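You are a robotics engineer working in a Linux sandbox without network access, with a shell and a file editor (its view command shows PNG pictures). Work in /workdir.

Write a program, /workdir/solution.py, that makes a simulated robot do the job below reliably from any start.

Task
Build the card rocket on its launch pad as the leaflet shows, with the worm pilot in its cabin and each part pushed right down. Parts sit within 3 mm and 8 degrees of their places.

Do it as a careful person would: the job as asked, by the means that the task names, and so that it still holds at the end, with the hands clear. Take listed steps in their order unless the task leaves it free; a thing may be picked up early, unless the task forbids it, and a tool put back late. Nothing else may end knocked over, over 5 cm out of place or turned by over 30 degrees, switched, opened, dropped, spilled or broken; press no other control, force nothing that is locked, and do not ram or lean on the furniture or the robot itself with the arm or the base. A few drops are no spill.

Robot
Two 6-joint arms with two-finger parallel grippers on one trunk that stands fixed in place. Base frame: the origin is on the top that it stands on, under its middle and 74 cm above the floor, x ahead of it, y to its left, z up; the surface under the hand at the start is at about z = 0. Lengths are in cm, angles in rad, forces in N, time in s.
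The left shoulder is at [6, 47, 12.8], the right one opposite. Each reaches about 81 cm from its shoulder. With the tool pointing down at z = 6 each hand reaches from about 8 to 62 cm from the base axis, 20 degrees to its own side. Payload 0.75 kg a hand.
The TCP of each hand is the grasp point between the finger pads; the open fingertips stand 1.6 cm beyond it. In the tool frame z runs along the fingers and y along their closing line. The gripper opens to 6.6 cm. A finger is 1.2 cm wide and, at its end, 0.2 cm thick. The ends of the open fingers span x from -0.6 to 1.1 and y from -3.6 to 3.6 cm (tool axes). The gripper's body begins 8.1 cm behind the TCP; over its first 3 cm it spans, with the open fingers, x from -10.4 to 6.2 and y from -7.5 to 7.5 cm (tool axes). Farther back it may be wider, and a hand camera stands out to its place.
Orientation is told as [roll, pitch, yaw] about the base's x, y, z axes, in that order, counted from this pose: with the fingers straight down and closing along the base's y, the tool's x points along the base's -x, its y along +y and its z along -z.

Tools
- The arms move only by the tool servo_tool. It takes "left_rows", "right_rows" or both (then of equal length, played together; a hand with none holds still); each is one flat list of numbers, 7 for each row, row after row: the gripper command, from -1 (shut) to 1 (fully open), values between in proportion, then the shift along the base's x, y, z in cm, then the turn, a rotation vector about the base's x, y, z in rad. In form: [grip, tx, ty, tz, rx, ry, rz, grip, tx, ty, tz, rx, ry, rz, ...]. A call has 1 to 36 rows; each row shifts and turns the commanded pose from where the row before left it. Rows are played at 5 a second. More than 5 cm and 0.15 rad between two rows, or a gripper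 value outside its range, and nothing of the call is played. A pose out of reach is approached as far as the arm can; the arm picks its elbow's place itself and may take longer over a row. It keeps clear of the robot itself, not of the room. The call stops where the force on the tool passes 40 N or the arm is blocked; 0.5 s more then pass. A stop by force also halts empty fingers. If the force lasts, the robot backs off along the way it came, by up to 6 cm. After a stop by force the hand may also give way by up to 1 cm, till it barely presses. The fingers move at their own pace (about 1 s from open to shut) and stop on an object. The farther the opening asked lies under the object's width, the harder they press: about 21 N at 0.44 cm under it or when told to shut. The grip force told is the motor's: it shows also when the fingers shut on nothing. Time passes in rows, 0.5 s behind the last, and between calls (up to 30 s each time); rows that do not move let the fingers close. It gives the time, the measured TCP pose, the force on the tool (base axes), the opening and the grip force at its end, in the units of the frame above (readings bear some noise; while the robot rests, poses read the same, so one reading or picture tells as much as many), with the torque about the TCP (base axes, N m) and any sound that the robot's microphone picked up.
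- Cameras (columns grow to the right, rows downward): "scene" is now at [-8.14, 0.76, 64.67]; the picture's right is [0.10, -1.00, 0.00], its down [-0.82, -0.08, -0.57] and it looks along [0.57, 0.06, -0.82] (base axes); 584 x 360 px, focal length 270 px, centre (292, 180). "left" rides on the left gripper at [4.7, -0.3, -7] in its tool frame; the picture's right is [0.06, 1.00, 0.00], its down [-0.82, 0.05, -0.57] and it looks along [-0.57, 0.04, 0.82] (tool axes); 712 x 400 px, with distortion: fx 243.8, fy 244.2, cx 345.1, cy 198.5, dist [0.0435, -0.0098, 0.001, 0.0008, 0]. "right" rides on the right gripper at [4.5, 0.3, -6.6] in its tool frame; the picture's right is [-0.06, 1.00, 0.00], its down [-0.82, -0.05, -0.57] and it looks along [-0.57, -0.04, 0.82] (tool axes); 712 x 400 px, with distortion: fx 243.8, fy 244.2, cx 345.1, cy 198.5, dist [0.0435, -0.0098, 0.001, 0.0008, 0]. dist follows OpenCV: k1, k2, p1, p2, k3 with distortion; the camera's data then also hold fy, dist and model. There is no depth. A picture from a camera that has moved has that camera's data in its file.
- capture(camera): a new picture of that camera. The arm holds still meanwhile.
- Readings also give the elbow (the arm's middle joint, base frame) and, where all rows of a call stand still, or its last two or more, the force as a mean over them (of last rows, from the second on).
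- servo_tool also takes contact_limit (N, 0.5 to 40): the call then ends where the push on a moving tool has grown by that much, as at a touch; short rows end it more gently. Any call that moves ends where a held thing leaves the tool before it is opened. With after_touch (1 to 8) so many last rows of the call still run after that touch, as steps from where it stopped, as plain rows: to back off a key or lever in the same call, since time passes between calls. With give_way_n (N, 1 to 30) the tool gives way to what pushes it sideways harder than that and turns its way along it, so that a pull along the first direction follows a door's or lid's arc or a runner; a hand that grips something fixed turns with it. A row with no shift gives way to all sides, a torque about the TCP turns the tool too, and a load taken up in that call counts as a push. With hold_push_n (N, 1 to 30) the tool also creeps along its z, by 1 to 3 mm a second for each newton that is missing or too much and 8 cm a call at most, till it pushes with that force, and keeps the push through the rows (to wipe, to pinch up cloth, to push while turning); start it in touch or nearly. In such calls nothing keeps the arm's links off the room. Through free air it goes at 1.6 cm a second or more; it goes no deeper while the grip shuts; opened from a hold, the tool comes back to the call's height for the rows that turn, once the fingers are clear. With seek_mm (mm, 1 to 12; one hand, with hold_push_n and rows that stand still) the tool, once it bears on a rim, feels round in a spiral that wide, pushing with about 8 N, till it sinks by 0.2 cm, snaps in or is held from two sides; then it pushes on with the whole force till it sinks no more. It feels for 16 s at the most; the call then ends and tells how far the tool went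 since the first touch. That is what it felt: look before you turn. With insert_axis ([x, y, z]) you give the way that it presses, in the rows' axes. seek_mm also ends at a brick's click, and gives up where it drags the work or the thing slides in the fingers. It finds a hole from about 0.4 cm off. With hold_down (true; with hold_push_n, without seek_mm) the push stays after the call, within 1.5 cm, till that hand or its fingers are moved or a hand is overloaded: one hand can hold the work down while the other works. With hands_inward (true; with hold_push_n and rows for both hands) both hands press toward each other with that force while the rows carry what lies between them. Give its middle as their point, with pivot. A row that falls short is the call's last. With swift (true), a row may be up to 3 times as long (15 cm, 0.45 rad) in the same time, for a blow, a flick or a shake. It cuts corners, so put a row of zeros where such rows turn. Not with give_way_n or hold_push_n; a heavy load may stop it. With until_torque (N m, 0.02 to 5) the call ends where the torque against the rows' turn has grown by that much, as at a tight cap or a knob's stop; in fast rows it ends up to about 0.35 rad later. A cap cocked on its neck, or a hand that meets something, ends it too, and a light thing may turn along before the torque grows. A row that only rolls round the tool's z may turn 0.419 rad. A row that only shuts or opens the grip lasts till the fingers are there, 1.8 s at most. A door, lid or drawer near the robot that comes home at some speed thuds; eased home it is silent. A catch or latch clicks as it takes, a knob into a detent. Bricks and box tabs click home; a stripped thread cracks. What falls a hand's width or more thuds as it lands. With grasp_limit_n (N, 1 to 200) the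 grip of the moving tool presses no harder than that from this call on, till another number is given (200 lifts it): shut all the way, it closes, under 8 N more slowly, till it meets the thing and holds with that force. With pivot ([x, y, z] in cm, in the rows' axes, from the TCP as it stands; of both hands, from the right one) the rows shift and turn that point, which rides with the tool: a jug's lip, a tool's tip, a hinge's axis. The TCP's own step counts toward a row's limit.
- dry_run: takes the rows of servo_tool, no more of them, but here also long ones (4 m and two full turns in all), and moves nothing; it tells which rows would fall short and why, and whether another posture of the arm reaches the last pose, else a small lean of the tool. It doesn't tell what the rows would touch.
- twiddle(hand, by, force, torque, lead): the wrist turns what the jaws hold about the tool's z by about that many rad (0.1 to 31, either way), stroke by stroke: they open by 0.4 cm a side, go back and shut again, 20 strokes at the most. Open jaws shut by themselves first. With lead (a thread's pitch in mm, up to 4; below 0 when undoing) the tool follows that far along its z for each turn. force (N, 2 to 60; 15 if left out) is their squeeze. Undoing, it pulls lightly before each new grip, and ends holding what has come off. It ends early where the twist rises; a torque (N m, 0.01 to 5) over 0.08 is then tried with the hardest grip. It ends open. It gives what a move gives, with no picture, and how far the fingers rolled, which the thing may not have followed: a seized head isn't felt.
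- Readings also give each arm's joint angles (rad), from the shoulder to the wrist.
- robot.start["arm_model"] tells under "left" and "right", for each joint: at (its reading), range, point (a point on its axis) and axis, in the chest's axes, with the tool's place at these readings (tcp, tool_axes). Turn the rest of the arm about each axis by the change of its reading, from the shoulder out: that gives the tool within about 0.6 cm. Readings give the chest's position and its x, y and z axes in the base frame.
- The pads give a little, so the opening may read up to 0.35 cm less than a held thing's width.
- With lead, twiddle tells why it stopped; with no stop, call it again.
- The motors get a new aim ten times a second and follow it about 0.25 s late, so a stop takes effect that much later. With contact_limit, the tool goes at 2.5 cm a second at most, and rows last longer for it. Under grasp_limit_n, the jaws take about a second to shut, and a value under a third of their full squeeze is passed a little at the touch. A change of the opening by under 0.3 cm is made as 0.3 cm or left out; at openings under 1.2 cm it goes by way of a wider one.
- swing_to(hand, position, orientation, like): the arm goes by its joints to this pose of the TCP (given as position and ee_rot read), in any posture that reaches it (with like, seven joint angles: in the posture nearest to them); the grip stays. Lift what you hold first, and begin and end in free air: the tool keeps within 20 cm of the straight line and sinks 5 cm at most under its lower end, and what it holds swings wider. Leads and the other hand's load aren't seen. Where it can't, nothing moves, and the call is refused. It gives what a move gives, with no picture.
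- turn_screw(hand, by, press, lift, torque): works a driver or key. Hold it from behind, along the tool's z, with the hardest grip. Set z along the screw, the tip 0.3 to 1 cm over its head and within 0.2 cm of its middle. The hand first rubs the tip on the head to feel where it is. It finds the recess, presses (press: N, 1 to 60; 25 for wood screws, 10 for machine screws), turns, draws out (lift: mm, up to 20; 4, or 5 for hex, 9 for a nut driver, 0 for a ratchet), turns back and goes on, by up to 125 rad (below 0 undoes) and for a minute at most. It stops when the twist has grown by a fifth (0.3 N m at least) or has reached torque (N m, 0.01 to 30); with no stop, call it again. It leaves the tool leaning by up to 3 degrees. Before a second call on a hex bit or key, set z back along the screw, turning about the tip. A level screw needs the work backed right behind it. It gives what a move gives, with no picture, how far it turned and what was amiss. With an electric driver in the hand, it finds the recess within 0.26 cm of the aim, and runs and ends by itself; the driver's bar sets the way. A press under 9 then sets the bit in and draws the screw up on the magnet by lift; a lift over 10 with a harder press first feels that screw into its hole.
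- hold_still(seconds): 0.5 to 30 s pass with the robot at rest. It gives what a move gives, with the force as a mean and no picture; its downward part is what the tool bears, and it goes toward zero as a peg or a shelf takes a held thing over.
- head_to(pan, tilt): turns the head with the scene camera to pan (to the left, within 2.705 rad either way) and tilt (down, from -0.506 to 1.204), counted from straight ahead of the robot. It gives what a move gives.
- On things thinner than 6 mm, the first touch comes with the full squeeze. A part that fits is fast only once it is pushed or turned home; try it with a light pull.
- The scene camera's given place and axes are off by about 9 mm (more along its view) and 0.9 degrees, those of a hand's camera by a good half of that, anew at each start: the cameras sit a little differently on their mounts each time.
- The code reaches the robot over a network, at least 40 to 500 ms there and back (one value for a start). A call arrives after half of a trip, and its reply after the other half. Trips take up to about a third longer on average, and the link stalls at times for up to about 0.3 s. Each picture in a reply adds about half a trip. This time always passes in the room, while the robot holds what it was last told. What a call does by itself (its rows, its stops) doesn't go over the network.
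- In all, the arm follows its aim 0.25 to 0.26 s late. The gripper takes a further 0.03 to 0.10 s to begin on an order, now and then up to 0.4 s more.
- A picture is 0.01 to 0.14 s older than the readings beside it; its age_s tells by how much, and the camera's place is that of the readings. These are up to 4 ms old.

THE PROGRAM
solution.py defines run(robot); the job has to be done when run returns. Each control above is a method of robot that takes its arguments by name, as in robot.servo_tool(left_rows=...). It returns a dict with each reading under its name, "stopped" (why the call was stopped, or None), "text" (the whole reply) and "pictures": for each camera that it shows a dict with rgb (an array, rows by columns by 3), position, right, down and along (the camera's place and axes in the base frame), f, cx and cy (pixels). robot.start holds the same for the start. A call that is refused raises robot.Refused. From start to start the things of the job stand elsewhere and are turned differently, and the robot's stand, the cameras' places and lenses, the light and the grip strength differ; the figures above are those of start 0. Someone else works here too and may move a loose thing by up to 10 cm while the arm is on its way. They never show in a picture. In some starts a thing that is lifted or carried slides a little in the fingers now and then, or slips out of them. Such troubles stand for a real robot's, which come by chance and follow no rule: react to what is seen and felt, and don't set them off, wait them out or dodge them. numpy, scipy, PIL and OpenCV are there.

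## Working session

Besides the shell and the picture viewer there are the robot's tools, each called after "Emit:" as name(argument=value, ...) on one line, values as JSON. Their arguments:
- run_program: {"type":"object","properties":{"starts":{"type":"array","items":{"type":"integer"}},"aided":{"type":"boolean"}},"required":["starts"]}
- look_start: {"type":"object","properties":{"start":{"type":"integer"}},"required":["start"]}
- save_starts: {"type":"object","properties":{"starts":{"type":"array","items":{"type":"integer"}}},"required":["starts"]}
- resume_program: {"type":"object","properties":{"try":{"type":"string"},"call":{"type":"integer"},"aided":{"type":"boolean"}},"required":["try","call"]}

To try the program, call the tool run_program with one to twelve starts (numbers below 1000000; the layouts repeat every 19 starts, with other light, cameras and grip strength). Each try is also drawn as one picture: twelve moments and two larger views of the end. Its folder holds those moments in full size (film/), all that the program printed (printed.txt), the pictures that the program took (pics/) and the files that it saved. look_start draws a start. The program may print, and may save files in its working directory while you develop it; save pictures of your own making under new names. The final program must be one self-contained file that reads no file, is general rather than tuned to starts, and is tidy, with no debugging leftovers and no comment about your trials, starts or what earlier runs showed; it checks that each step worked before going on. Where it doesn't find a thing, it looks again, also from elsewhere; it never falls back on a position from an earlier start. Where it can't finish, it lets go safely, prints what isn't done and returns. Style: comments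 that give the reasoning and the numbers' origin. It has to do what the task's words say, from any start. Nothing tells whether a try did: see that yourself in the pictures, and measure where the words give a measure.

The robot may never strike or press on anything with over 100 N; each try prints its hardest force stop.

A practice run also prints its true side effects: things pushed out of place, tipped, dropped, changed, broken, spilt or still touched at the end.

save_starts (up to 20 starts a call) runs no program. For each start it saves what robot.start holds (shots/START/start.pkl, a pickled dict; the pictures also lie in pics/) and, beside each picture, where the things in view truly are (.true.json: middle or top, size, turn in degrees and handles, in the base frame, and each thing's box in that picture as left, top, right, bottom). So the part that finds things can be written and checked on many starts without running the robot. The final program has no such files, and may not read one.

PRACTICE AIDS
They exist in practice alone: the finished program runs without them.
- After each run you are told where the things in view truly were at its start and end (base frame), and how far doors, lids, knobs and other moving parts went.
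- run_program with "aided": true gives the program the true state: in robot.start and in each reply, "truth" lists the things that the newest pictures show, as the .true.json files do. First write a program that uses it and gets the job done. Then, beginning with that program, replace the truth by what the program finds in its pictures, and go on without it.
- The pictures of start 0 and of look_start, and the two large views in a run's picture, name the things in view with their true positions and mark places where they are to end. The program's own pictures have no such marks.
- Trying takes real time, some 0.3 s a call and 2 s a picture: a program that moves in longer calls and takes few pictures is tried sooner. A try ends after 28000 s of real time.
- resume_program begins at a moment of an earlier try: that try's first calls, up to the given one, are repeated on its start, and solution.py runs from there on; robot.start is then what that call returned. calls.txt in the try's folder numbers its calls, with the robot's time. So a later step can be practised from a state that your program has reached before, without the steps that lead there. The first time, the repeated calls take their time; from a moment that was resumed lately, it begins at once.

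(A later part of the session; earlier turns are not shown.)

View /workdir/v/m0.png

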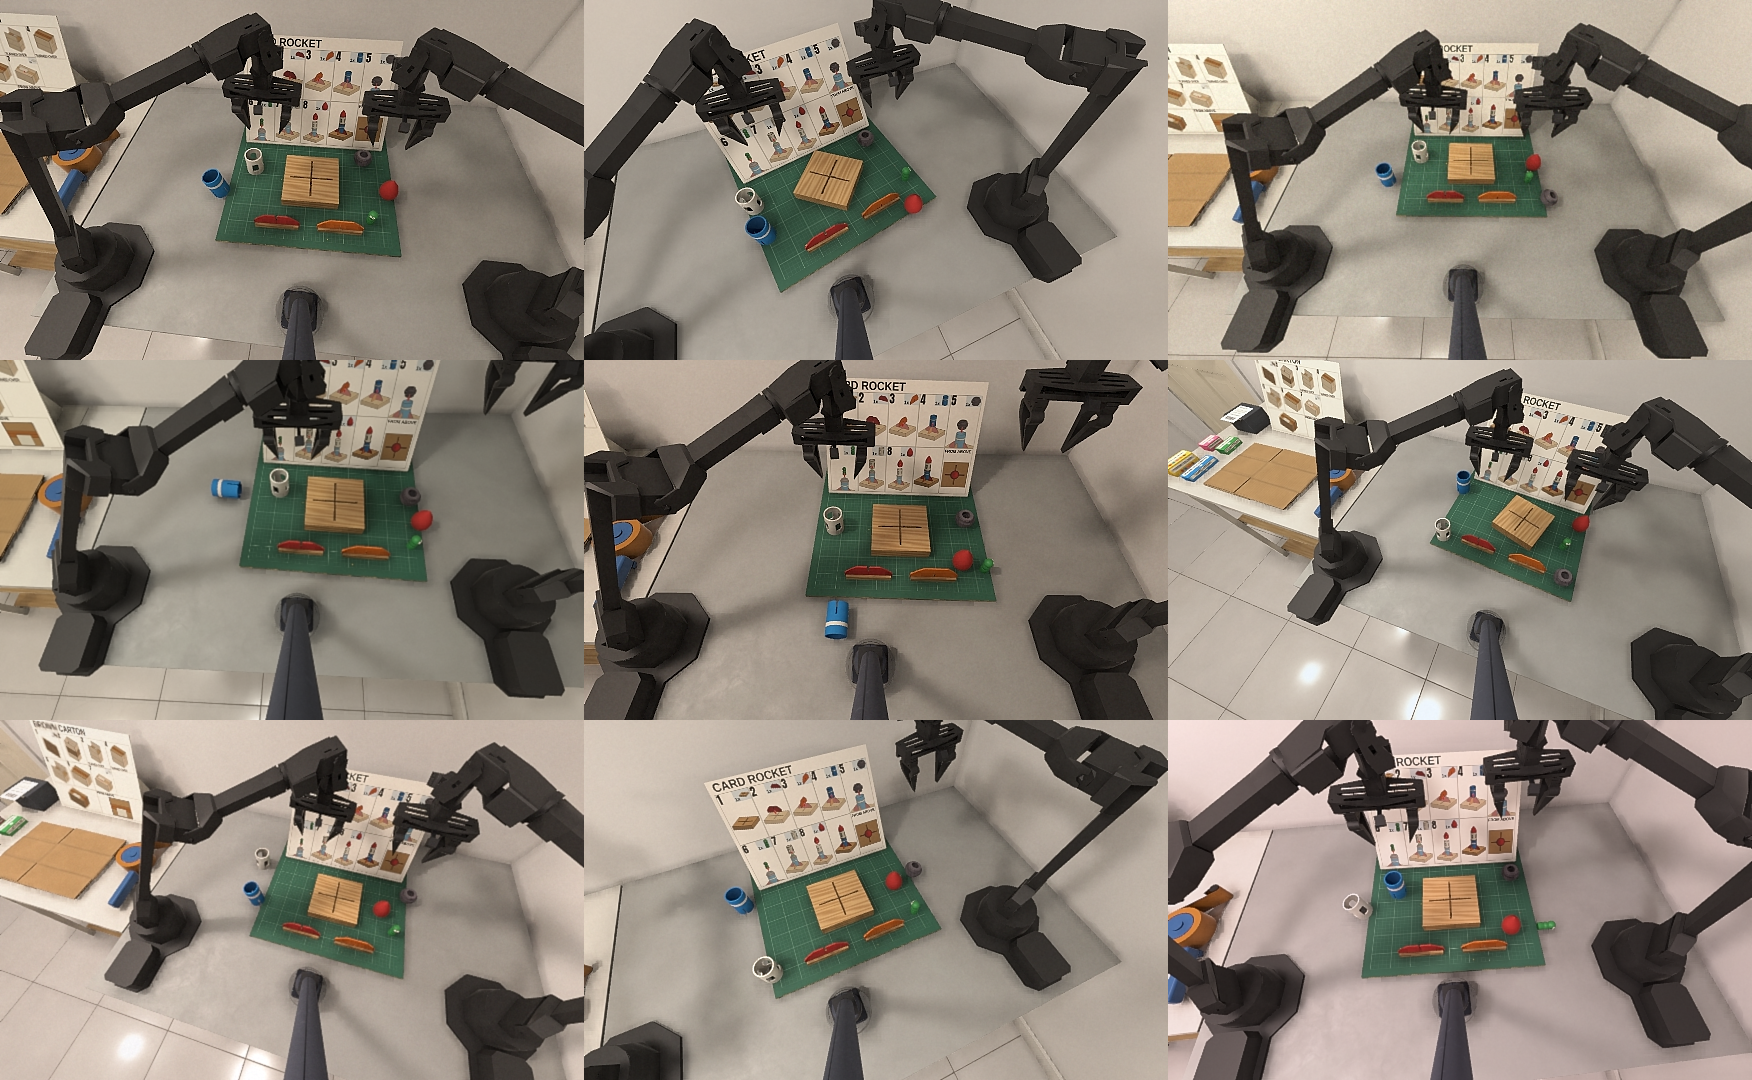

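View /workdir/v/m1.png

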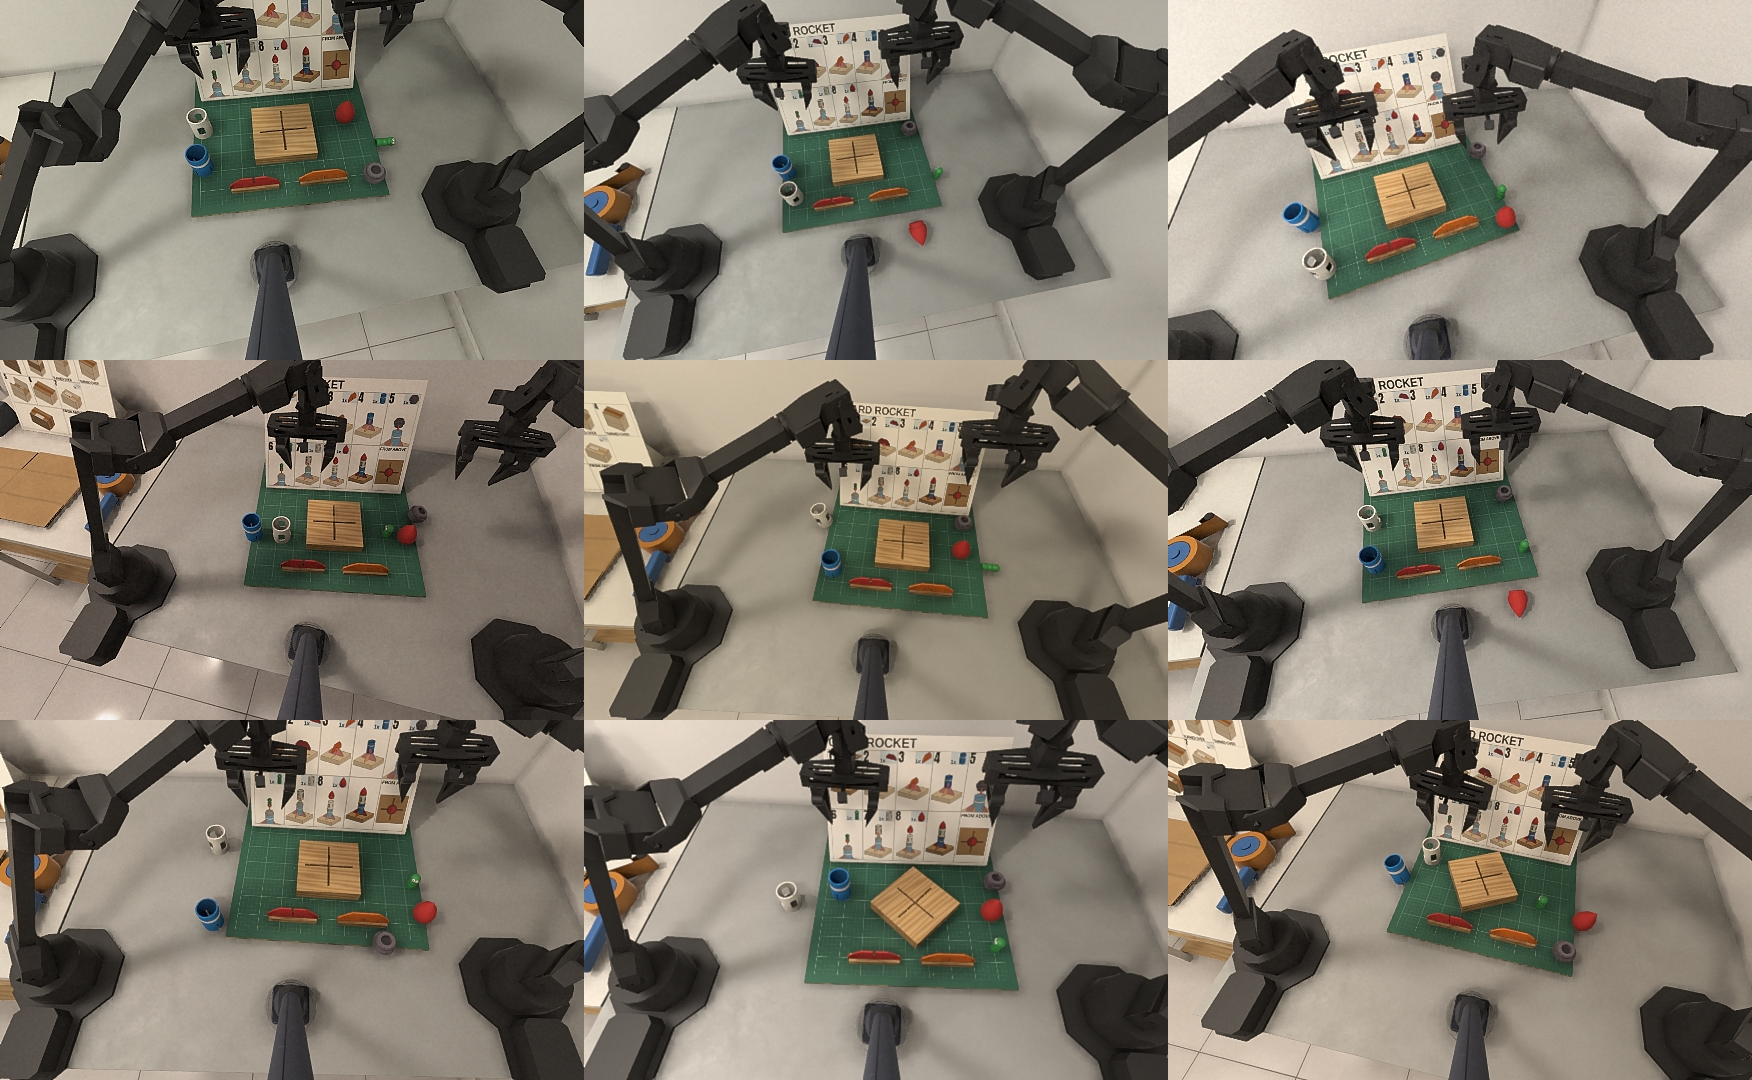

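```bash
cd /workdir; mkdir -p dev; cat > dev/base.py <<'EOF'
import numpy as np, cv2, pickle, math
from scipy.spatial.transform import Rotation as Rot
R0=np.diag([-1.,1.,-1.])
def rot_of(rpy): return Rot.from_euler('xyz',rpy).as_matrix()@R0
def Rz(a): return Rot.from_rotvec([0,0,a]).as_matrix()
def Ry(a): return Rot.from_rotvec([0,a,0]).as_matrix()
def Rx(a): return Rot.from_rotvec([a,0,0]).as_matrix()
class Arm:
    def __init__(s,robot,side):
        s.robot=robot; s.side=side; s.r=robot.start
        s.p=np.array(s.r[side+'_position'],float); s.R=rot_of(s.r[side+'_ee_rot']); s.grip=1.0
    def go(s,p,R=None,grip=None,step=3.0,hold=1,**kw):
        R=s.R if R is None else R
        if grip is not None: s.grip=grip
        d=np.array(p,float)-s.p; rv=Rot.from_matrix(R@s.R.T).as_rotvec()
        n=max(1,int(np.ceil(max(np.linalg.norm(d)/step,np.linalg.norm(rv)/0.12))))
        rows=([s.grip]+list(d/n)+list(rv/n))*n+[s.grip,0,0,0,0,0,0]*hold
        s.r=s.robot.servo_tool(**{s.side+'_rows':[float(x) for x in rows]},**kw)
        s.p=np.array(p,float); s.R=R
        print(s.side,'cmd',np.round(s.p,2),'got',s.r[s.side+'_position'],s.r[s.side+'_ee_rot'],'F',s.r[s.side+'_wrist_force'],s.r['stopped'],list(s.r['pictures']))
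        return s.r
EOF
cat dev/base.py > solution.py; cat >> solution.py <<'EOF'
def run(robot):
    L=Arm(robot,'left'); R=Arm(robot,'right')
    r=R.go([25,-28,24]); print(r['text'])
    print({k:v for k,v in r.items() if k not in('pictures','text')})
    # leaflet
    for y in (12,0,-12):
        for z in (20,28):
            L.go([43,y,z],Ry(-1.65)@R0) if z==28 else L.go([43,y,z-4],Ry(-1.65)@R0)
            r=robot.capture(camera='left')
    print(r['text'])
    L.go([25,28,24],R0)
    robot.head_to(pan=0,tilt=0.8)
    robot.capture(camera='scene')
EOF
```

```text
(no output)
```

Emit:
run_program(starts=[0], aided=true)

```text
start 0: the program ran to its end; ended at 26 s after 16 calls; force stops 0; side effects: none; picture: runs/002_start0/film.png
truly, at the start (base frame, cm): launch pad middle [33.6, -0.2, 2.4], turned -89.0 degrees; fin card middle [20.0, 7.6, 3.6], turned -89.0 degrees; fin card middle [20.3, -8.4, 3.6], turned -89.0 degrees; slit tube middle [28.9, 25.3, 4.0], turned 72.0 degrees; cabin deck middle [43.2, -14.8, 2.7], turned -12.0 degrees; worm pilot middle [23.5, -16.3, 3.4], turned -116.0 degrees; cabin tube middle [37.4, 16.4, 4.1], turned 19.0 degrees; nose cone middle [32.4, -21.4, 4.2], turned -157.0 degrees; rocket project board middle [41.1, -0.1, 1.2], turned -89.0 degrees; rocket leaflet middle [57.0, 0.2, 14.2], turned -89.0 degrees
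truly, at the end (base frame, cm): launch pad middle [33.6, -0.2, 2.4], turned -89.0 degrees; fin card middle [20.0, 7.6, 3.6], turned -89.0 degrees; fin card middle [20.3, -8.4, 3.6], turned -89.0 degrees; slit tube middle [28.9, 25.3, 4.0], turned 72.0 degrees; cabin deck middle [43.2, -14.8, 2.7], turned -12.0 degrees; worm pilot middle [23.5, -16.3, 3.4], turned -116.0 degrees; cabin tube middle [37.4, 16.4, 4.1], turned 19.0 degrees; nose cone middle [32.4, -21.4, 4.2], turned -157.0 degrees; rocket project board middle [41.1, -0.1, 1.2], turned -89.0 degrees; blue tape gun middle [31.3, 67.7, 2.9], turned 5.0 degrees; rocket leaflet middle [57.0, 0.2, 14.2], turned -89.0 degrees
[-0.007, 0.005, 0.0], 'right_wrist_force': [3.4, 4.9, 1.5], 'right_torque': [0.12, -0.18, -0.01], 'right_opening': 6.59, 'right_gripper_force': 0.1, 'right_joint angles': [0.782, -0.288, 0.0, 1.829, 0.0, 1.611, 0.782], 'right_elbow': [4.0, -48.99, 43.3], "right joints allow a turn about the tool's z of": [2.269, -3.84], 'chest position': [-0.0, 0.02, 12.78], 'chest axes': [[1.0, 0.0, 0.0], [0.0, 1.0, 0.0], [0.0, 0.0, 1.0]], 'head pan, tilt': [0.096, 0.965], 'truth': [{'name': 'launch pad', 'centre': [33.6, -0.2, 2.4], 'size': [15.0, 15.0, 3.0], 'yaw': -89.0, 'tilt': 0, 'foot_top_z': [0.9, 3.9]}, {'name': 'fin card', 'centre': [20.0, 7.6, 3.6], 'size': [11.6, 0.3, 4.8], 'yaw': -89.0, 'tilt': 0, 'foot_top_z': [1.2, 6.0]}, {'name': 'fin card', 'centre': [20.3, -8.4, 3.6], 'size': [11.6, 0.3, 4.8], 'yaw': -89.0, 'tilt': 0, 'foot_top_z': [1.2, 6.0]}, {'name': 'slit tube', 'centre': [28.9, 25.3, 4.0], 'size': [4.8, 4.8, 7.2], 'yaw': 72.0, 'tilt': 12, 'foot_top_z': [-0.1, 8.2]}, {'name': 'cabin deck', 'centre': [43.2, -14.8, 2.7], 'size': [5.2, 5.2, 3.5], 'yaw': -12.0, 'tilt': 0, 'foot_top_z': [0.9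, 4.4]}, {'name': 'worm pilot', 'centre': [23.5, -16.3, 3.4], 'size': [2.3, 2.3, 5.0], 'yaw': -116.0, 'tilt': 0, 'foot_top_z': [0.9, 5.9]}, {'name': 'cabin tube', 'centre': [37.4, 16.4, 4.1], 'size': [4.8, 4.8, 6.4], 'yaw': 19.0, 'tilt': 0, 'foot_top_z': [0.9, 7.3]}, {'name': 'nose cone', 'centre': [32.4, -21.4, 4.2], 'size': [4.8, 4.8, 6.6], 'yaw': -157.0, 'tilt': 0, 'foot_top_z': [0.9, 7.5]}, {'name': 'rocket project board', 'centre': [41.1, -0.1, 1.2], 'size': [46.0, 53.0, 2.3], 'yaw': -89.0, 'tilt': 0, 'foot_top_z': [0.0, 2.3]}, {'name': 'rocket leaflet', 'centre': [57.0, 0.2, 14.2], 'size': [42.0, 19.3, 26.5], 'yaw': -89.0, 'tilt': 0, 'foot_top_z': [0.9, 27.4]}]}
left cmd [43. 12. 16.] got [42.93, 12.03, 16.55] [3.055, -1.491, -3.072] F [0.4, -1.8, 2.8] None []
left cmd [43. 12. 28.] got [43.2, 11.72, 26.56] [2.578, -1.489, -2.593] F [-1.5, 0.2, -5.6] None []
left cmd [43.  0. 16.] got [42.7, 0.18, 15.9] [2.904, -1.487, -2.921] F [-2.3, 8.9, 2.3] None []
left cmd [43.  0. 28.] got [42.95, -0.34, 25.83] [2.484, -1.482, -2.499] F [-0.7, -0.6, -3.7] None []
left cmd [ 43. -12.  16.] got [42.97, -10.92, 16.46] [2.861, -1.483, -2.873] F [-3.3, 14.6, 2.3] None []
left cmd [ 43. -12.  28.] got [42.79, -11.41, 21.41] [2.588, -1.483, -2.622] F [0.0, 1.6, -1.9] None []
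taken
left cmd [25. 28. 24.] got [24.76, 28.64, 19.63] [-0.023, -0.009, -0.002] F [4.6, -4.3, 1.8] None []
```

```bash
cd /workdir; ls -R runs | head -60; head -c 2500 runs/002_start0/printed.txt; cat runs/002_start0/calls.txt | cut -c1-250
```

```text
runs:
002_start0

runs/002_start0:
calls.txt
film
film.png
pics
printed.txt
solution.py

runs/002_start0/film:
00_0s.png
01_6s.png
02_6s.png
03_11s.png
04_11s.png
05_16s.png
06_16s.png
07_23s.png
08_23s.png
09_25s.png
10_25s.png
11_26s.png

runs/002_start0/pics:
000_left.json
000_left.png
000_right.json
000_right.png
000_scene.json
000_scene.png
004_left.json
004_left.png
006_left.json
006_left.png
009_left.json
009_left.png
011_left.json
011_left.png
014_left.json
014_left.png
016_left.json
016_left.png
020_scene.json
020_scene.png
right cmd [ 25. -28.  24.] got [25.12, -27.98, 24.19] [-0.007, 0.005, 0.0] F [3.4, 4.9, 1.5] None []
time: 1.9
left_position: [33.74, 11.01, 22.94]
left_ee_rot: [0.01, 0.009, 0.0]
left_wrist_force: [-0.5, 1.0, -0.8]
left_torque: [-0.08, -0.14, -0.01]
left_opening: 6.59
left_gripper_force: 0.1
left_joint angles: [0.915, 0.354, 0.0, 1.082, 0.0, 1.719, 0.915]
left_elbow: [15.81, 34.29, 38.9]
right_position: [25.12, -27.98, 24.19]
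right_ee_rot: [-0.007, 0.005, 0.0]
right_wrist_force: [3.4, 4.9, 1.5]
right_torque: [0.12, -0.18, -0.01]
right_opening: 6.59
right_gripper_force: 0.1
right_joint angles: [0.782, -0.288, 0.0, 1.829, 0.0, 1.611, 0.782]
right_elbow: [4.0, -48.99, 43.3]
right joints allow a turn about the tool's z of: [2.269, -3.84]
chest position: [-0.0, 0.02, 12.78]
chest axes: [[1.0, 0.0, 0.0], [0.0, 1.0, 0.0], [0.0, 0.0, 1.0]]
head pan, tilt: [0.096, 0.965]
{'stopped': None, 'time': 1.9, 'left_position': [33.74, 11.01, 22.94], 'left_ee_rot': [0.01, 0.009, 0.0], 'left_wrist_force': [-0.5, 1.0, -0.8], 'left_torque': [-0.08, -0.14, -0.01], 'left_opening': 6.59, 'left_gripper_force': 0.1, 'left_joint angles': [0.915, 0.354, 0.0, 1.082, 0.0, 1.719, 0.915], 'left_elbow': [15.81, 34.29, 38.9], 'right_position': [25.12, -27.98, 24.19], 'right_ee_rot': [-0.007, 0.005, 0.0], 'right_wrist_force': [3.4, 4.9, 1.5], 'right_torque': [0.12, -0.18, -0.01], 'right_opening': 6.59, 'right_gripper_force': 0.1, 'right_joint angles': [0.782, -0.288, 0.0, 1.829, 0.0, 1.611, 0.782], 'right_elbow': [4.0, -48.99, 43.3], "right joints allow a turn about the tool's z of": [2.269, -3.84], 'chest position': [-0.0, 0.02, 12.78], 'chest axes': [[1.0, 0.0, 0.0], [0.0, 1.0, 0.0], [0.0, 0.0, 1.0]], 'head pan, tilt': [0.096, 0.965], 'truth': [{'name': 'launch pad', 'centre': [33.6, -0.2, 2.4], 'size': [15.0, 15.0, 3.0], 'yaw': -89.0, 'tilt': 0, 'foot_top_z': [0.9, 3.9]}, {'name': 'fin card', 'centre': [20.0, 7.6, 3.6], 'size': [11.6, 0.3, 4.8], 'yaw': -89.0, 'tilt': 0, 'foot_top_z': [1.2, 6.0]}, {'name': 'fin card', 'centre': [20.3, -8.4, 3.6], 'size': [11.6, 0.3, 4.8], 'yaw': -89.0, 'tilt': 0, 'foot_top_z': [1.2, 6.0]}, {'name': 'slit tube', 'centre': [28.9, 25.3, 4.0], 'size': [4.8, 4.8, 7.2], 'yaw': 72.0, 'tilt': 12, 'foot_top_z':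 [-0.1, 8.2]}, {'name': 'cabin deck', 'centre': [43.2, -14.8, 2.7], 'size': [5.2, 5.2, 3.5], 'yaw': -12.0, 'tilt': 0, 'foot_top_z': [0.9, 4.4]}, {'name': 'worm pilot', 'centre': [23.5, -16.3, 3.4], 'size': [2.3, 2.3, 5.0], 'yaw': -116.0, 'tilt': 0, 'foot_top1 1.9 s servo_tool
2 5.8 s servo_tool
3 6.2 s capture
4 8.3 s servo_tool
5 8.6 s capture
6 11.1 s servo_tool
7 11.5 s capture
8 13.6 s servo_tool
9 13.9 s capture
10 16.2 s servo_tool
11 16.6 s capture
12 18.4 s servo_tool
13 18.8 s capture
14 23.3 s servo_tool
15 24.8 s head_to
16 25.2 s capture
```

View /workdir/runs/002_start0/film.png

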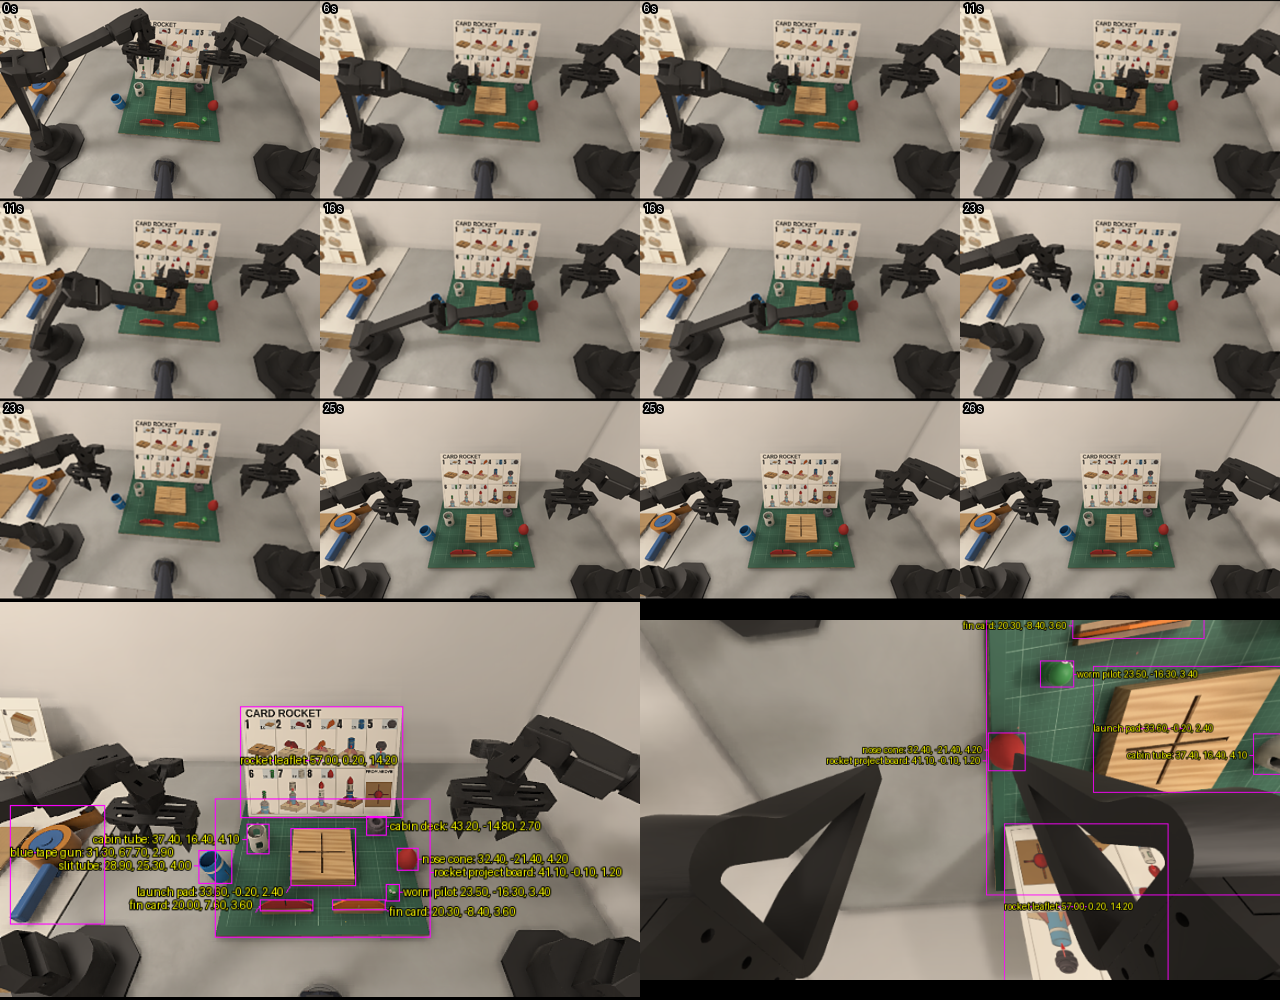

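```bash
cd /workdir; python3 -c "
import cv2,numpy as np
ims=[cv2.imread(f'runs/002_start0/pics/{n:03d}_left.png')[::-1,::-1] for n in (4,6,9,11,14,16)]
cv2.imwrite('v/a.png',np.vstack([np.hstack(ims[i*2:i*2+2]) for i in range(3)]))
"

```

```text
(no output)
```

View /workdir/v/a.png

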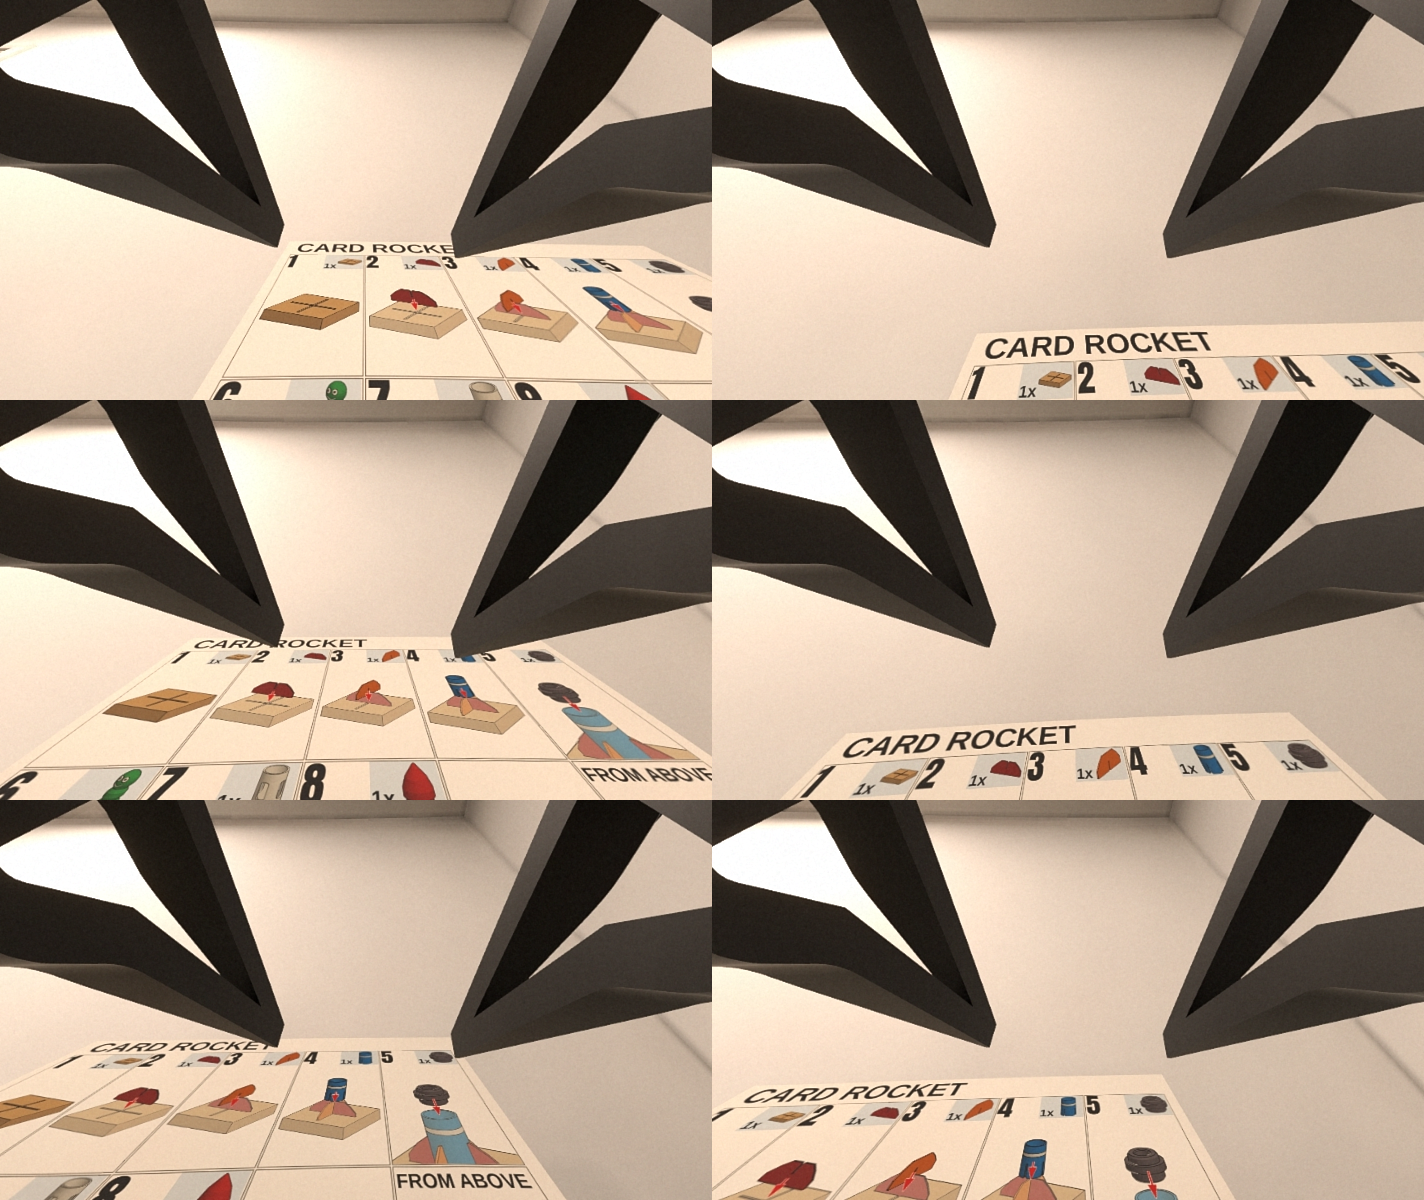

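```bash
cd /workdir; cat dev/base.py > solution.py; cat >> solution.py <<'EOF'
def run(robot):
    L=Arm(robot,'left'); R=Arm(robot,'right')
    r=R.go([25,-28,24])
    for z in (22,12):
        ys=(14,5,-4,-13)
        for y in (ys if z==22 else ys[::-1]):
            L.go([47.0 if z==22 else 43.5,y,z],Ry(-1.15)@R0)
            r=robot.capture(camera='left')
    L.go([35,14,22],R0)
    L.go([25,28,24],R0)
EOF
```

```text
(no output)
```

Emit:
run_program(starts=[0], aided=true)

```text
start 0: the program ran to its end; ended at 27 s after 19 calls; force stops 0; side effects: none; picture: runs/003_start0/film.png
truly, at the start (base frame, cm): launch pad middle [33.6, -0.2, 2.4], turned -89.0 degrees; fin card middle [20.0, 7.6, 3.6], turned -89.0 degrees; fin card middle [20.3, -8.4, 3.6], turned -89.0 degrees; slit tube middle [28.9, 25.3, 4.0], turned 72.0 degrees; cabin deck middle [43.2, -14.8, 2.7], turned -12.0 degrees; worm pilot middle [23.5, -16.3, 3.4], turned -116.0 degrees; cabin tube middle [37.4, 16.4, 4.1], turned 19.0 degrees; nose cone middle [32.4, -21.4, 4.2], turned -157.0 degrees; rocket project board middle [41.1, -0.1, 1.2], turned -89.0 degrees; rocket leaflet middle [57.0, 0.2, 14.2], turned -89.0 degrees
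truly, at the end (base frame, cm): launch pad middle [33.6, -0.2, 2.4], turned -89.0 degrees; fin card middle [20.0, 7.6, 3.6], turned -89.0 degrees; fin card middle [20.3, -8.4, 3.6], turned -89.0 degrees; slit tube middle [28.9, 25.3, 4.0], turned 72.0 degrees; cabin deck middle [43.2, -14.8, 2.7], turned -12.0 degrees; worm pilot middle [23.5, -16.3, 3.4], turned -116.0 degrees; cabin tube middle [37.4, 16.4, 4.1], turned 19.0 degrees; nose cone middle [32.4, -21.4, 4.2], turned -157.0 degrees; rocket project board middle [41.1, -0.1, 1.2], turned -89.0 degrees; blue tape gun middle [31.3, 67.7, 2.9], turned 5.0 degrees; rocket leaflet middle [57.0, 0.2, 14.2], turned -89.0 degrees
right cmd [ 25. -28.  24.] got [25.12, -27.98, 24.19] [-0.007, 0.005, 0.0] F [3.4, 4.9, 1.5] None []
left cmd [47. 14. 22.] got [46.83, 14.07, 22.25] [0.0, -1.148, -0.012] F [0.8, -3.2, 2.4] None []
left cmd [47.  5. 22.] got [46.93, 5.24, 22.31] [0.011, -1.148, -0.023] F [-3.9, 8.8, -0.5] None []
left cmd [47. -4. 22.] got [47.2, -3.89, 21.98] [0.018, -1.148, -0.028] F [-5.2, 14.5, -1.8] None []
left cmd [ 47. -13.  22.] got [47.21, -6.47, 22.01] [0.019, -1.15, -0.031] F [-0.9, 4.1, 0.7] None []
left cmd [ 43.5 -13.   12. ] got [43.44, -6.12, 9.55] [0.101, -1.131, -0.1] F [5.5, -14.5, -2.6] None []
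left cmd [43.5 -4.  12. ] got [43.15, 2.32, 10.39] [0.084, -1.134, -0.089] F [3.8, -9.9, -3.3] None []
left cmd [43.5  5.  12. ] got [43.08, 11.44, 10.8] [0.066, -1.136, -0.073] F [3.4, -8.9, -2.9] None []
left cmd [43.5 14.  12. ] got [43.27, 20.08, 11.52] [0.044, -1.138, -0.052] F [3.5, -6.5, -2.8] None []
left cmd [35. 14. 22.] got [34.75, 20.37, 22.4] [-0.007, -0.003, -0.004] F [-6.6, 4.6, -4.8] None []
left cmd [25. 28. 24.] got [25.01, 34.05, 24.51] [-0.007, 0.0, -0.002] F [4.6, -4.6, 3.2] None []
```

```bash
cd /workdir; ls runs/003_start0/pics/*left.png; python3 -c "
import cv2,numpy as np,glob
ims=[cv2.imread(f)[::-1,::-1][150:] for f in sorted(glob.glob('runs/003_start0/pics/*left.png'))[1:]]
cv2.imwrite('v/a.png',np.vstack([np.hstack(ims[i*2:i*2+2]) for i in range(4)]))
"

```

```text
runs/003_start0/pics/000_left.png
runs/003_start0/pics/004_left.png
runs/003_start0/pics/006_left.png
runs/003_start0/pics/008_left.png
runs/003_start0/pics/011_left.png
runs/003_start0/pics/013_left.png
runs/003_start0/pics/015_left.png
runs/003_start0/pics/018_left.png
runs/003_start0/pics/020_left.png
```

View /workdir/v/a.png

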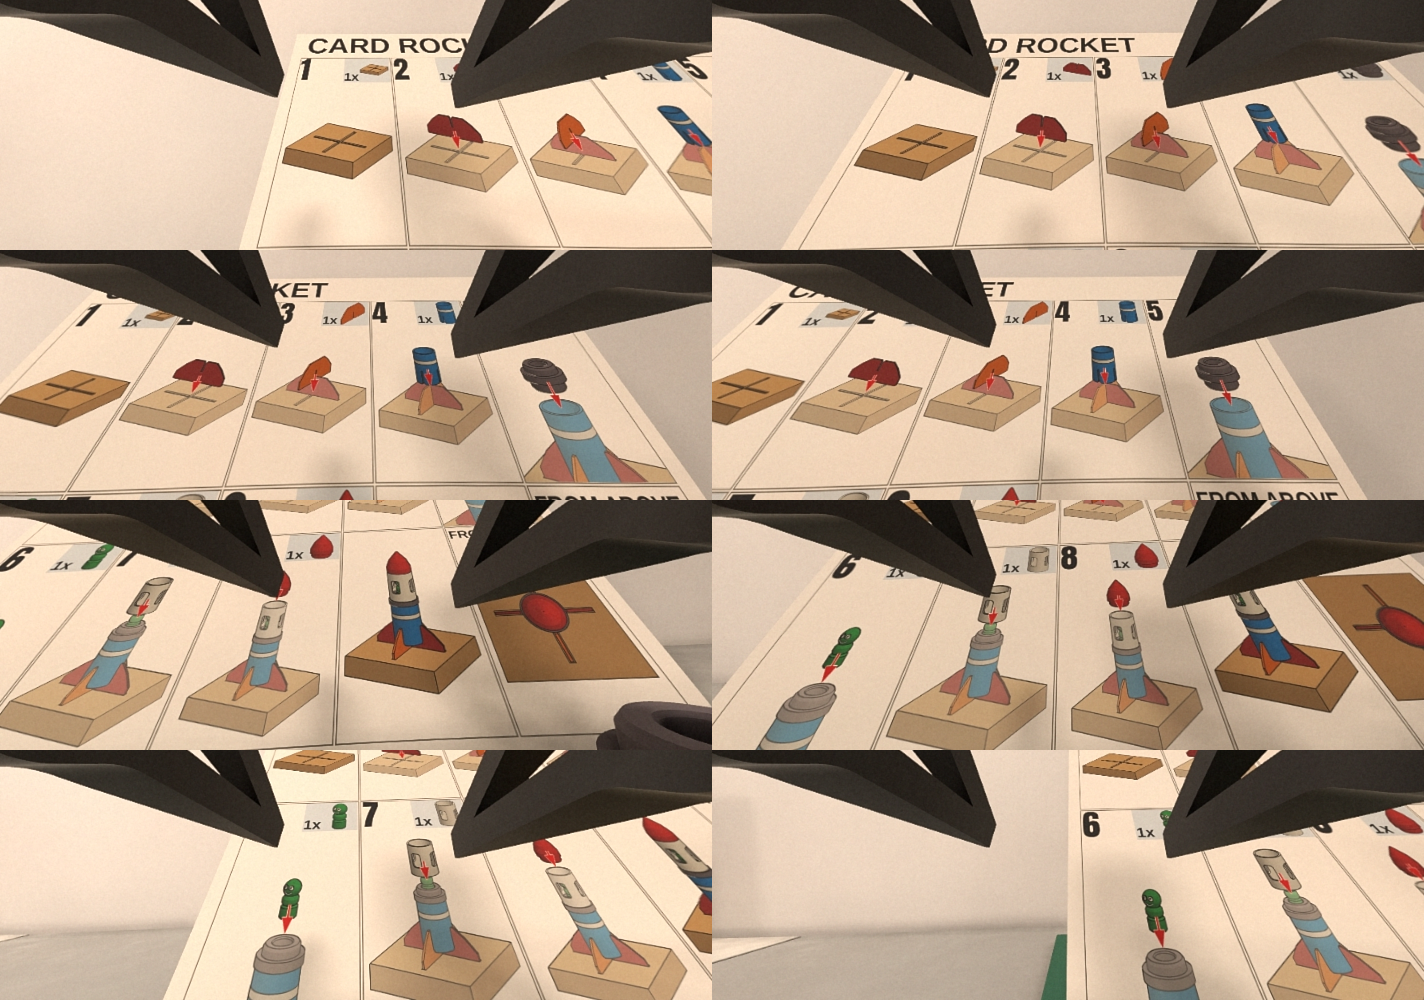

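```bash
cd /workdir; python3 -c "
import cv2,numpy as np,glob
def g(n,x0,y0,x1,y1,k=4):
    im=cv2.imread(f'runs/003_start0/pics/{n:03d}_left.png')[::-1,::-1][150:]
    return cv2.resize(im[y0:y1,x0:x1],None,fx=k,fy=k,interpolation=cv2.INTER_CUBIC)
a=[g(13,340,20,470,220),g(18,365,30,480,230),g(18,240,50,350,250)]
cv2.imwrite('v/a.png',np.hstack(a))
"

```

```text
(no output)
```

View /workdir/v/a.png

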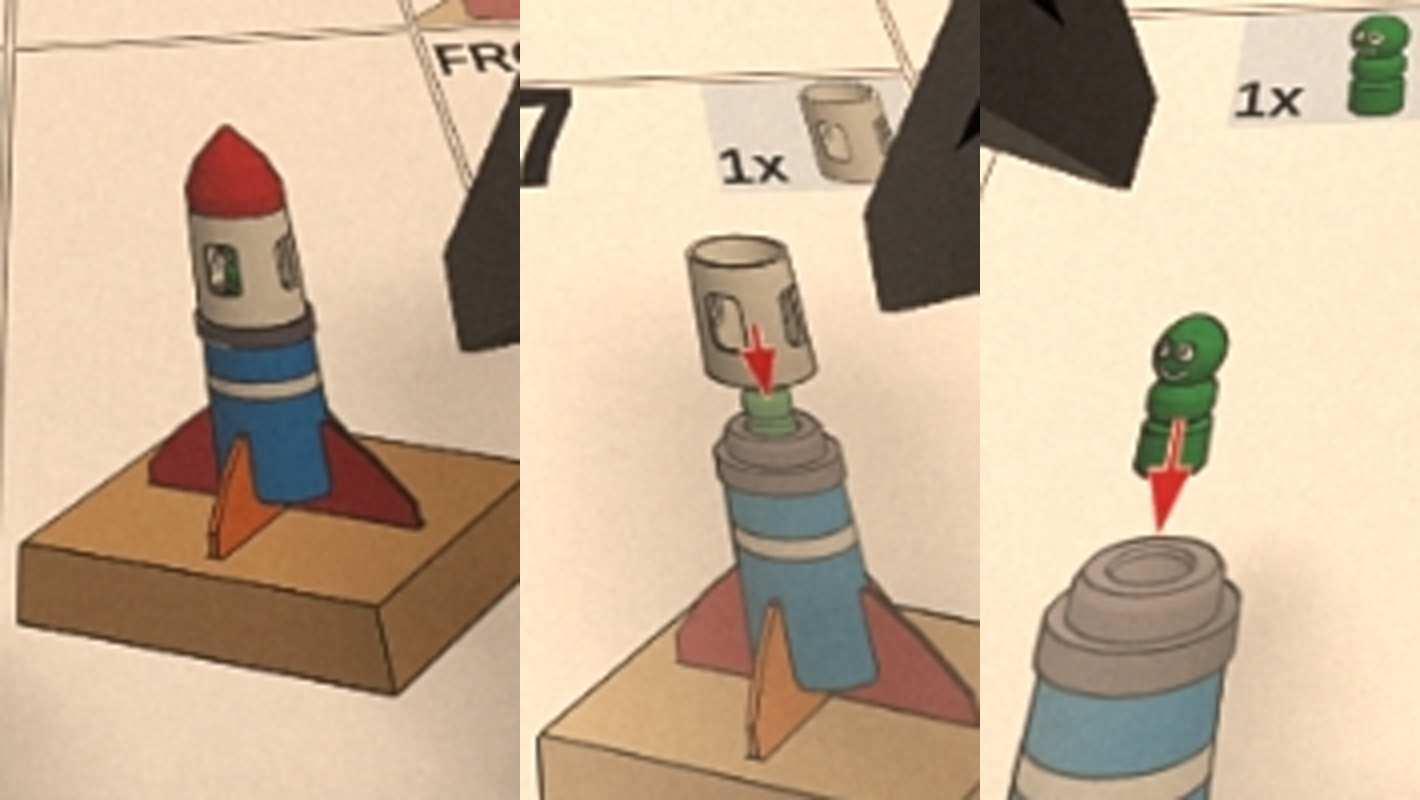

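```bash
cd /workdir; cat >> dev/base.py <<'EOF'
CAM={'left':np.array([4.7,-0.3,-7.]),'right':np.array([4.5,0.3,-6.6])}
def view(A,target,yaw,pitch,dist,off=0.25):
    "put the target dist from the camera, off rad from the tool's z toward the picture's middle"
    R=Rz(yaw)@Ry(-pitch)@R0
    d=np.array([-np.sin(off),0,np.cos(off)])
    p=np.array(target)-R@(CAM[A.side]+d*dist)
    A.go(p,R)
    return A.robot.capture(camera=A.side)
EOF
cat dev/base.py > solution.py; cat >> solution.py <<'EOF'
def run(robot):
    L=Arm(robot,'left'); R=Arm(robot,'right')
    T={}
    for t in robot.start['truth']: T.setdefault(t['name'],[]).append(t['centre'])
    R.go([25,-28,24])
    def up(A): A.go([A.p[0],A.p[1],max(A.p[2],18)])
    for name,i,yaw,pitch,dist in [('cabin tube',0,-0.6,0.0,17),('cabin tube',0,-0.6,0.8,14),('slit tube',0,-0.6,0.0,17),('slit tube',0,-0.6,0.8,15),('fin card',0,0,0.0,17),('fin card',0,-0.3,0.7,15),('launch pad',0,0,0,19),('launch pad',0,-1.0,0.5,17)]:
        view(L,T[name][i],yaw,pitch,dist,0.15); up(L)
    L.go([25,28,24],R0)
    for name,i,yaw,pitch,dist in [('fin card',1,0,0.0,17),('fin card',1,0.3,0.7,15),('worm pilot',0,1.1,0.0,14),('worm pilot',0,1.1,0.8,12),('nose cone',0,0.8,0,16),('nose cone',0,0.8,0.9,14),('cabin deck',0,0.9,0,14),('cabin deck',0,1.4,0.8,13)]:
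        view(R,T[name][i],yaw,pitch,dist,0.15); up(R)
    R.go([25,-28,24],R0)
EOF
```

```text
(no output)
```

Emit:
run_program(starts=[0], aided=true)

```text
start 0: the program ran to its end; ended at 86 s after 51 calls; force stops 0; side effects: none; picture: runs/004_start0/film.png
truly, at the start (base frame, cm): launch pad middle [33.6, -0.2, 2.4], turned -89.0 degrees; fin card middle [20.0, 7.6, 3.6], turned -89.0 degrees; fin card middle [20.3, -8.4, 3.6], turned -89.0 degrees; slit tube middle [28.9, 25.3, 4.0], turned 72.0 degrees; cabin deck middle [43.2, -14.8, 2.7], turned -12.0 degrees; worm pilot middle [23.5, -16.3, 3.4], turned -116.0 degrees; cabin tube middle [37.4, 16.4, 4.1], turned 19.0 degrees; nose cone middle [32.4, -21.4, 4.2], turned -157.0 degrees; rocket project board middle [41.1, -0.1, 1.2], turned -89.0 degrees; rocket leaflet middle [57.0, 0.2, 14.2], turned -89.0 degrees
truly, at the end (base frame, cm): launch pad middle [33.6, -0.2, 2.4], turned -89.0 degrees; fin card middle [20.0, 7.6, 3.6], turned -89.0 degrees; fin card middle [20.3, -8.4, 3.6], turned -89.0 degrees; slit tube middle [28.9, 25.3, 4.0], turned 72.0 degrees; cabin deck middle [43.2, -14.8, 2.7], turned -12.0 degrees; worm pilot middle [23.5, -16.3, 3.4], turned -116.0 degrees; cabin tube middle [37.4, 16.4, 4.1], turned 19.0 degrees; nose cone middle [32.4, -21.4, 4.2], turned -157.0 degrees; rocket project board middle [41.1, -0.1, 1.2], turned -89.0 degrees; rocket leaflet middle [57.0, 0.2, 14.2], turned -89.0 degrees
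] F [0.0, -5.5, 0.6] None []
left cmd [17.07  8.82 18.  ] got [16.97, 8.94, 17.42] [0.028, -0.698, -0.325] F [0.6, -0.3, -4.3] None []
left cmd [35.46  0.1  14.19] got [35.42, 0.16, 14.26] [0.002, -0.005, -0.002] F [-9.2, 12.9, -3.5] None []
left cmd [35.46  0.1  18.  ] got [35.39, 0.2, 17.62] [0.0, -0.003, 0.0] F [-4.0, 6.0, -0.7] None []
left cmd [32.34  2.32 12.04] got [31.91, 2.61, 10.37] [-0.009, -0.464, -1.002] F [3.9, -8.8, -0.6] None []
left cmd [32.34  2.32 18.  ] got [32.08, 2.75, 15.75] [-0.016, -0.462, -1.0] F [-0.3, -0.7, -4.8] None []
left cmd [25. 28. 24.] got [25.11, 27.8, 23.52] [-0.003, -0.002, -0.002] F [3.9, -5.7, 2.1] None []
right cmd [22.26 -8.7  13.81] got [22.14, -9.2, 14.05] [-0.004, -0.002, 0.0] F [-2.0, -6.3, -1.4] None []
right cmd [22.26 -8.7  18.  ] got [22.15, -8.91, 17.32] [-0.019, 0.004, 0.0] F [-1.4, -2.4, -4.2] None []
right cmd [16.97 -9.74 11.35] got [16.87, -9.87, 11.35] [-0.014, -0.703, 0.309] F [-0.2, 6.8, -0.1] None []
right cmd [16.97 -9.74 18.  ] got [16.8, -9.94, 17.46] [-0.03, -0.703, 0.325] F [1.1, 1.2, -4.4] None []
right cmd [ 24.86 -14.29  10.64] got [24.7, -14.73, 10.97] [0.014, 0.0, 1.094] F [-3.8, -6.1, -1.2] None []
right cmd [ 24.86 -14.29  18.  ] got [24.74, -14.36, 17.15] [0.018, 0.031, 1.098] F [-0.7, -0.4, -4.2] None []
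right cmd [ 22.91 -18.12   9.01] got [22.83, -18.06, 9.39] [0.017, -0.758, 1.108] F [3.2, 6.7, -0.6] None []
right cmd [ 22.91 -18.12  18.  ] got [22.83, -18.24, 18.03] [0.023, -0.752, 1.094] F [1.0, 1.2, -6.1] None []
right cmd [ 34.08 -20.1   13.42] got [33.87, -20.31, 14.15] [0.019, 0.028, 0.799] F [-6.0, -5.1, -1.9] None []
right cmd [ 34.08 -20.1   18.  ] got [34.2, -20.11, 18.03] [0.018, 0.047, 0.8] F [-2.3, -2.6, -3.8] None []
right cmd [ 29.71 -24.61  10.59] got [29.75, -24.44, 11.1] [0.012, -0.833, 0.808] F [4.1, 5.6, 0.2] None []
right cmd [ 29.71 -24.61  18.  ] got [29.51, -24.43, 18.26] [0.02, -0.826, 0.796] F [1.1, 1.1, -5.1] None []
right cmd [ 44.93 -13.1    9.94] got [44.77, -13.07, 10.66] [0.019, 0.057, 0.894] F [-9.1, -8.0, -2.4] None []
right cmd [ 44.93 -13.1   18.  ] got [45.01, -12.88, 18.91] [0.019, 0.057, 0.895] F [-12.4, -9.1, -5.6] None []
right cmd [ 43.04 -17.52   8.89] got [42.95, -17.31, 8.78] [0.052, -0.728, 1.377] F [7.2, 3.3, -2.0] None []
right cmd [ 43.04 -17.52  18.  ] got [43.14, -17.38, 17.11] [0.061, -0.723, 1.367] F [1.1, 0.3, -4.6] None []
right cmd [ 25. -28.  24.] got [25.14, -27.77, 24.34] [-0.007, 0.068, 0.002] F [1.1, 0.5, -3.8] None []
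```

```bash
cd /workdir; ls runs/004_start0/pics/*.png | xargs -n1 basename | tr '\n' ' '; cat runs/004_start0/pics/004_left.json;  python3 -c "
import cv2,numpy as np,glob
fs=[f for f in sorted(glob.glob('runs/004_start0/pics/*.png')) if '000_' not in f]
ims=[cv2.resize(cv2.imread(f)[0:200,235:455],None,fx=2,fy=2,interpolation=cv2.INTER_CUBIC)[::-1,::-1] for f in fs]
cv2.imwrite('v/a.png',np.vstack([np.hstack(ims[i*4:i*4+4]) for i in range(4)]))
"

```

```text
000_left.png 000_right.png 000_scene.png 003_left.png 007_left.png 011_left.png 014_left.png 018_left.png 022_left.png 025_left.png 029_left.png 035_right.png 038_right.png 042_right.png 046_right.png 050_right.png 053_right.png 057_right.png 061_right.png cat: runs/004_start0/pics/004_left.json: No such file or directory
```

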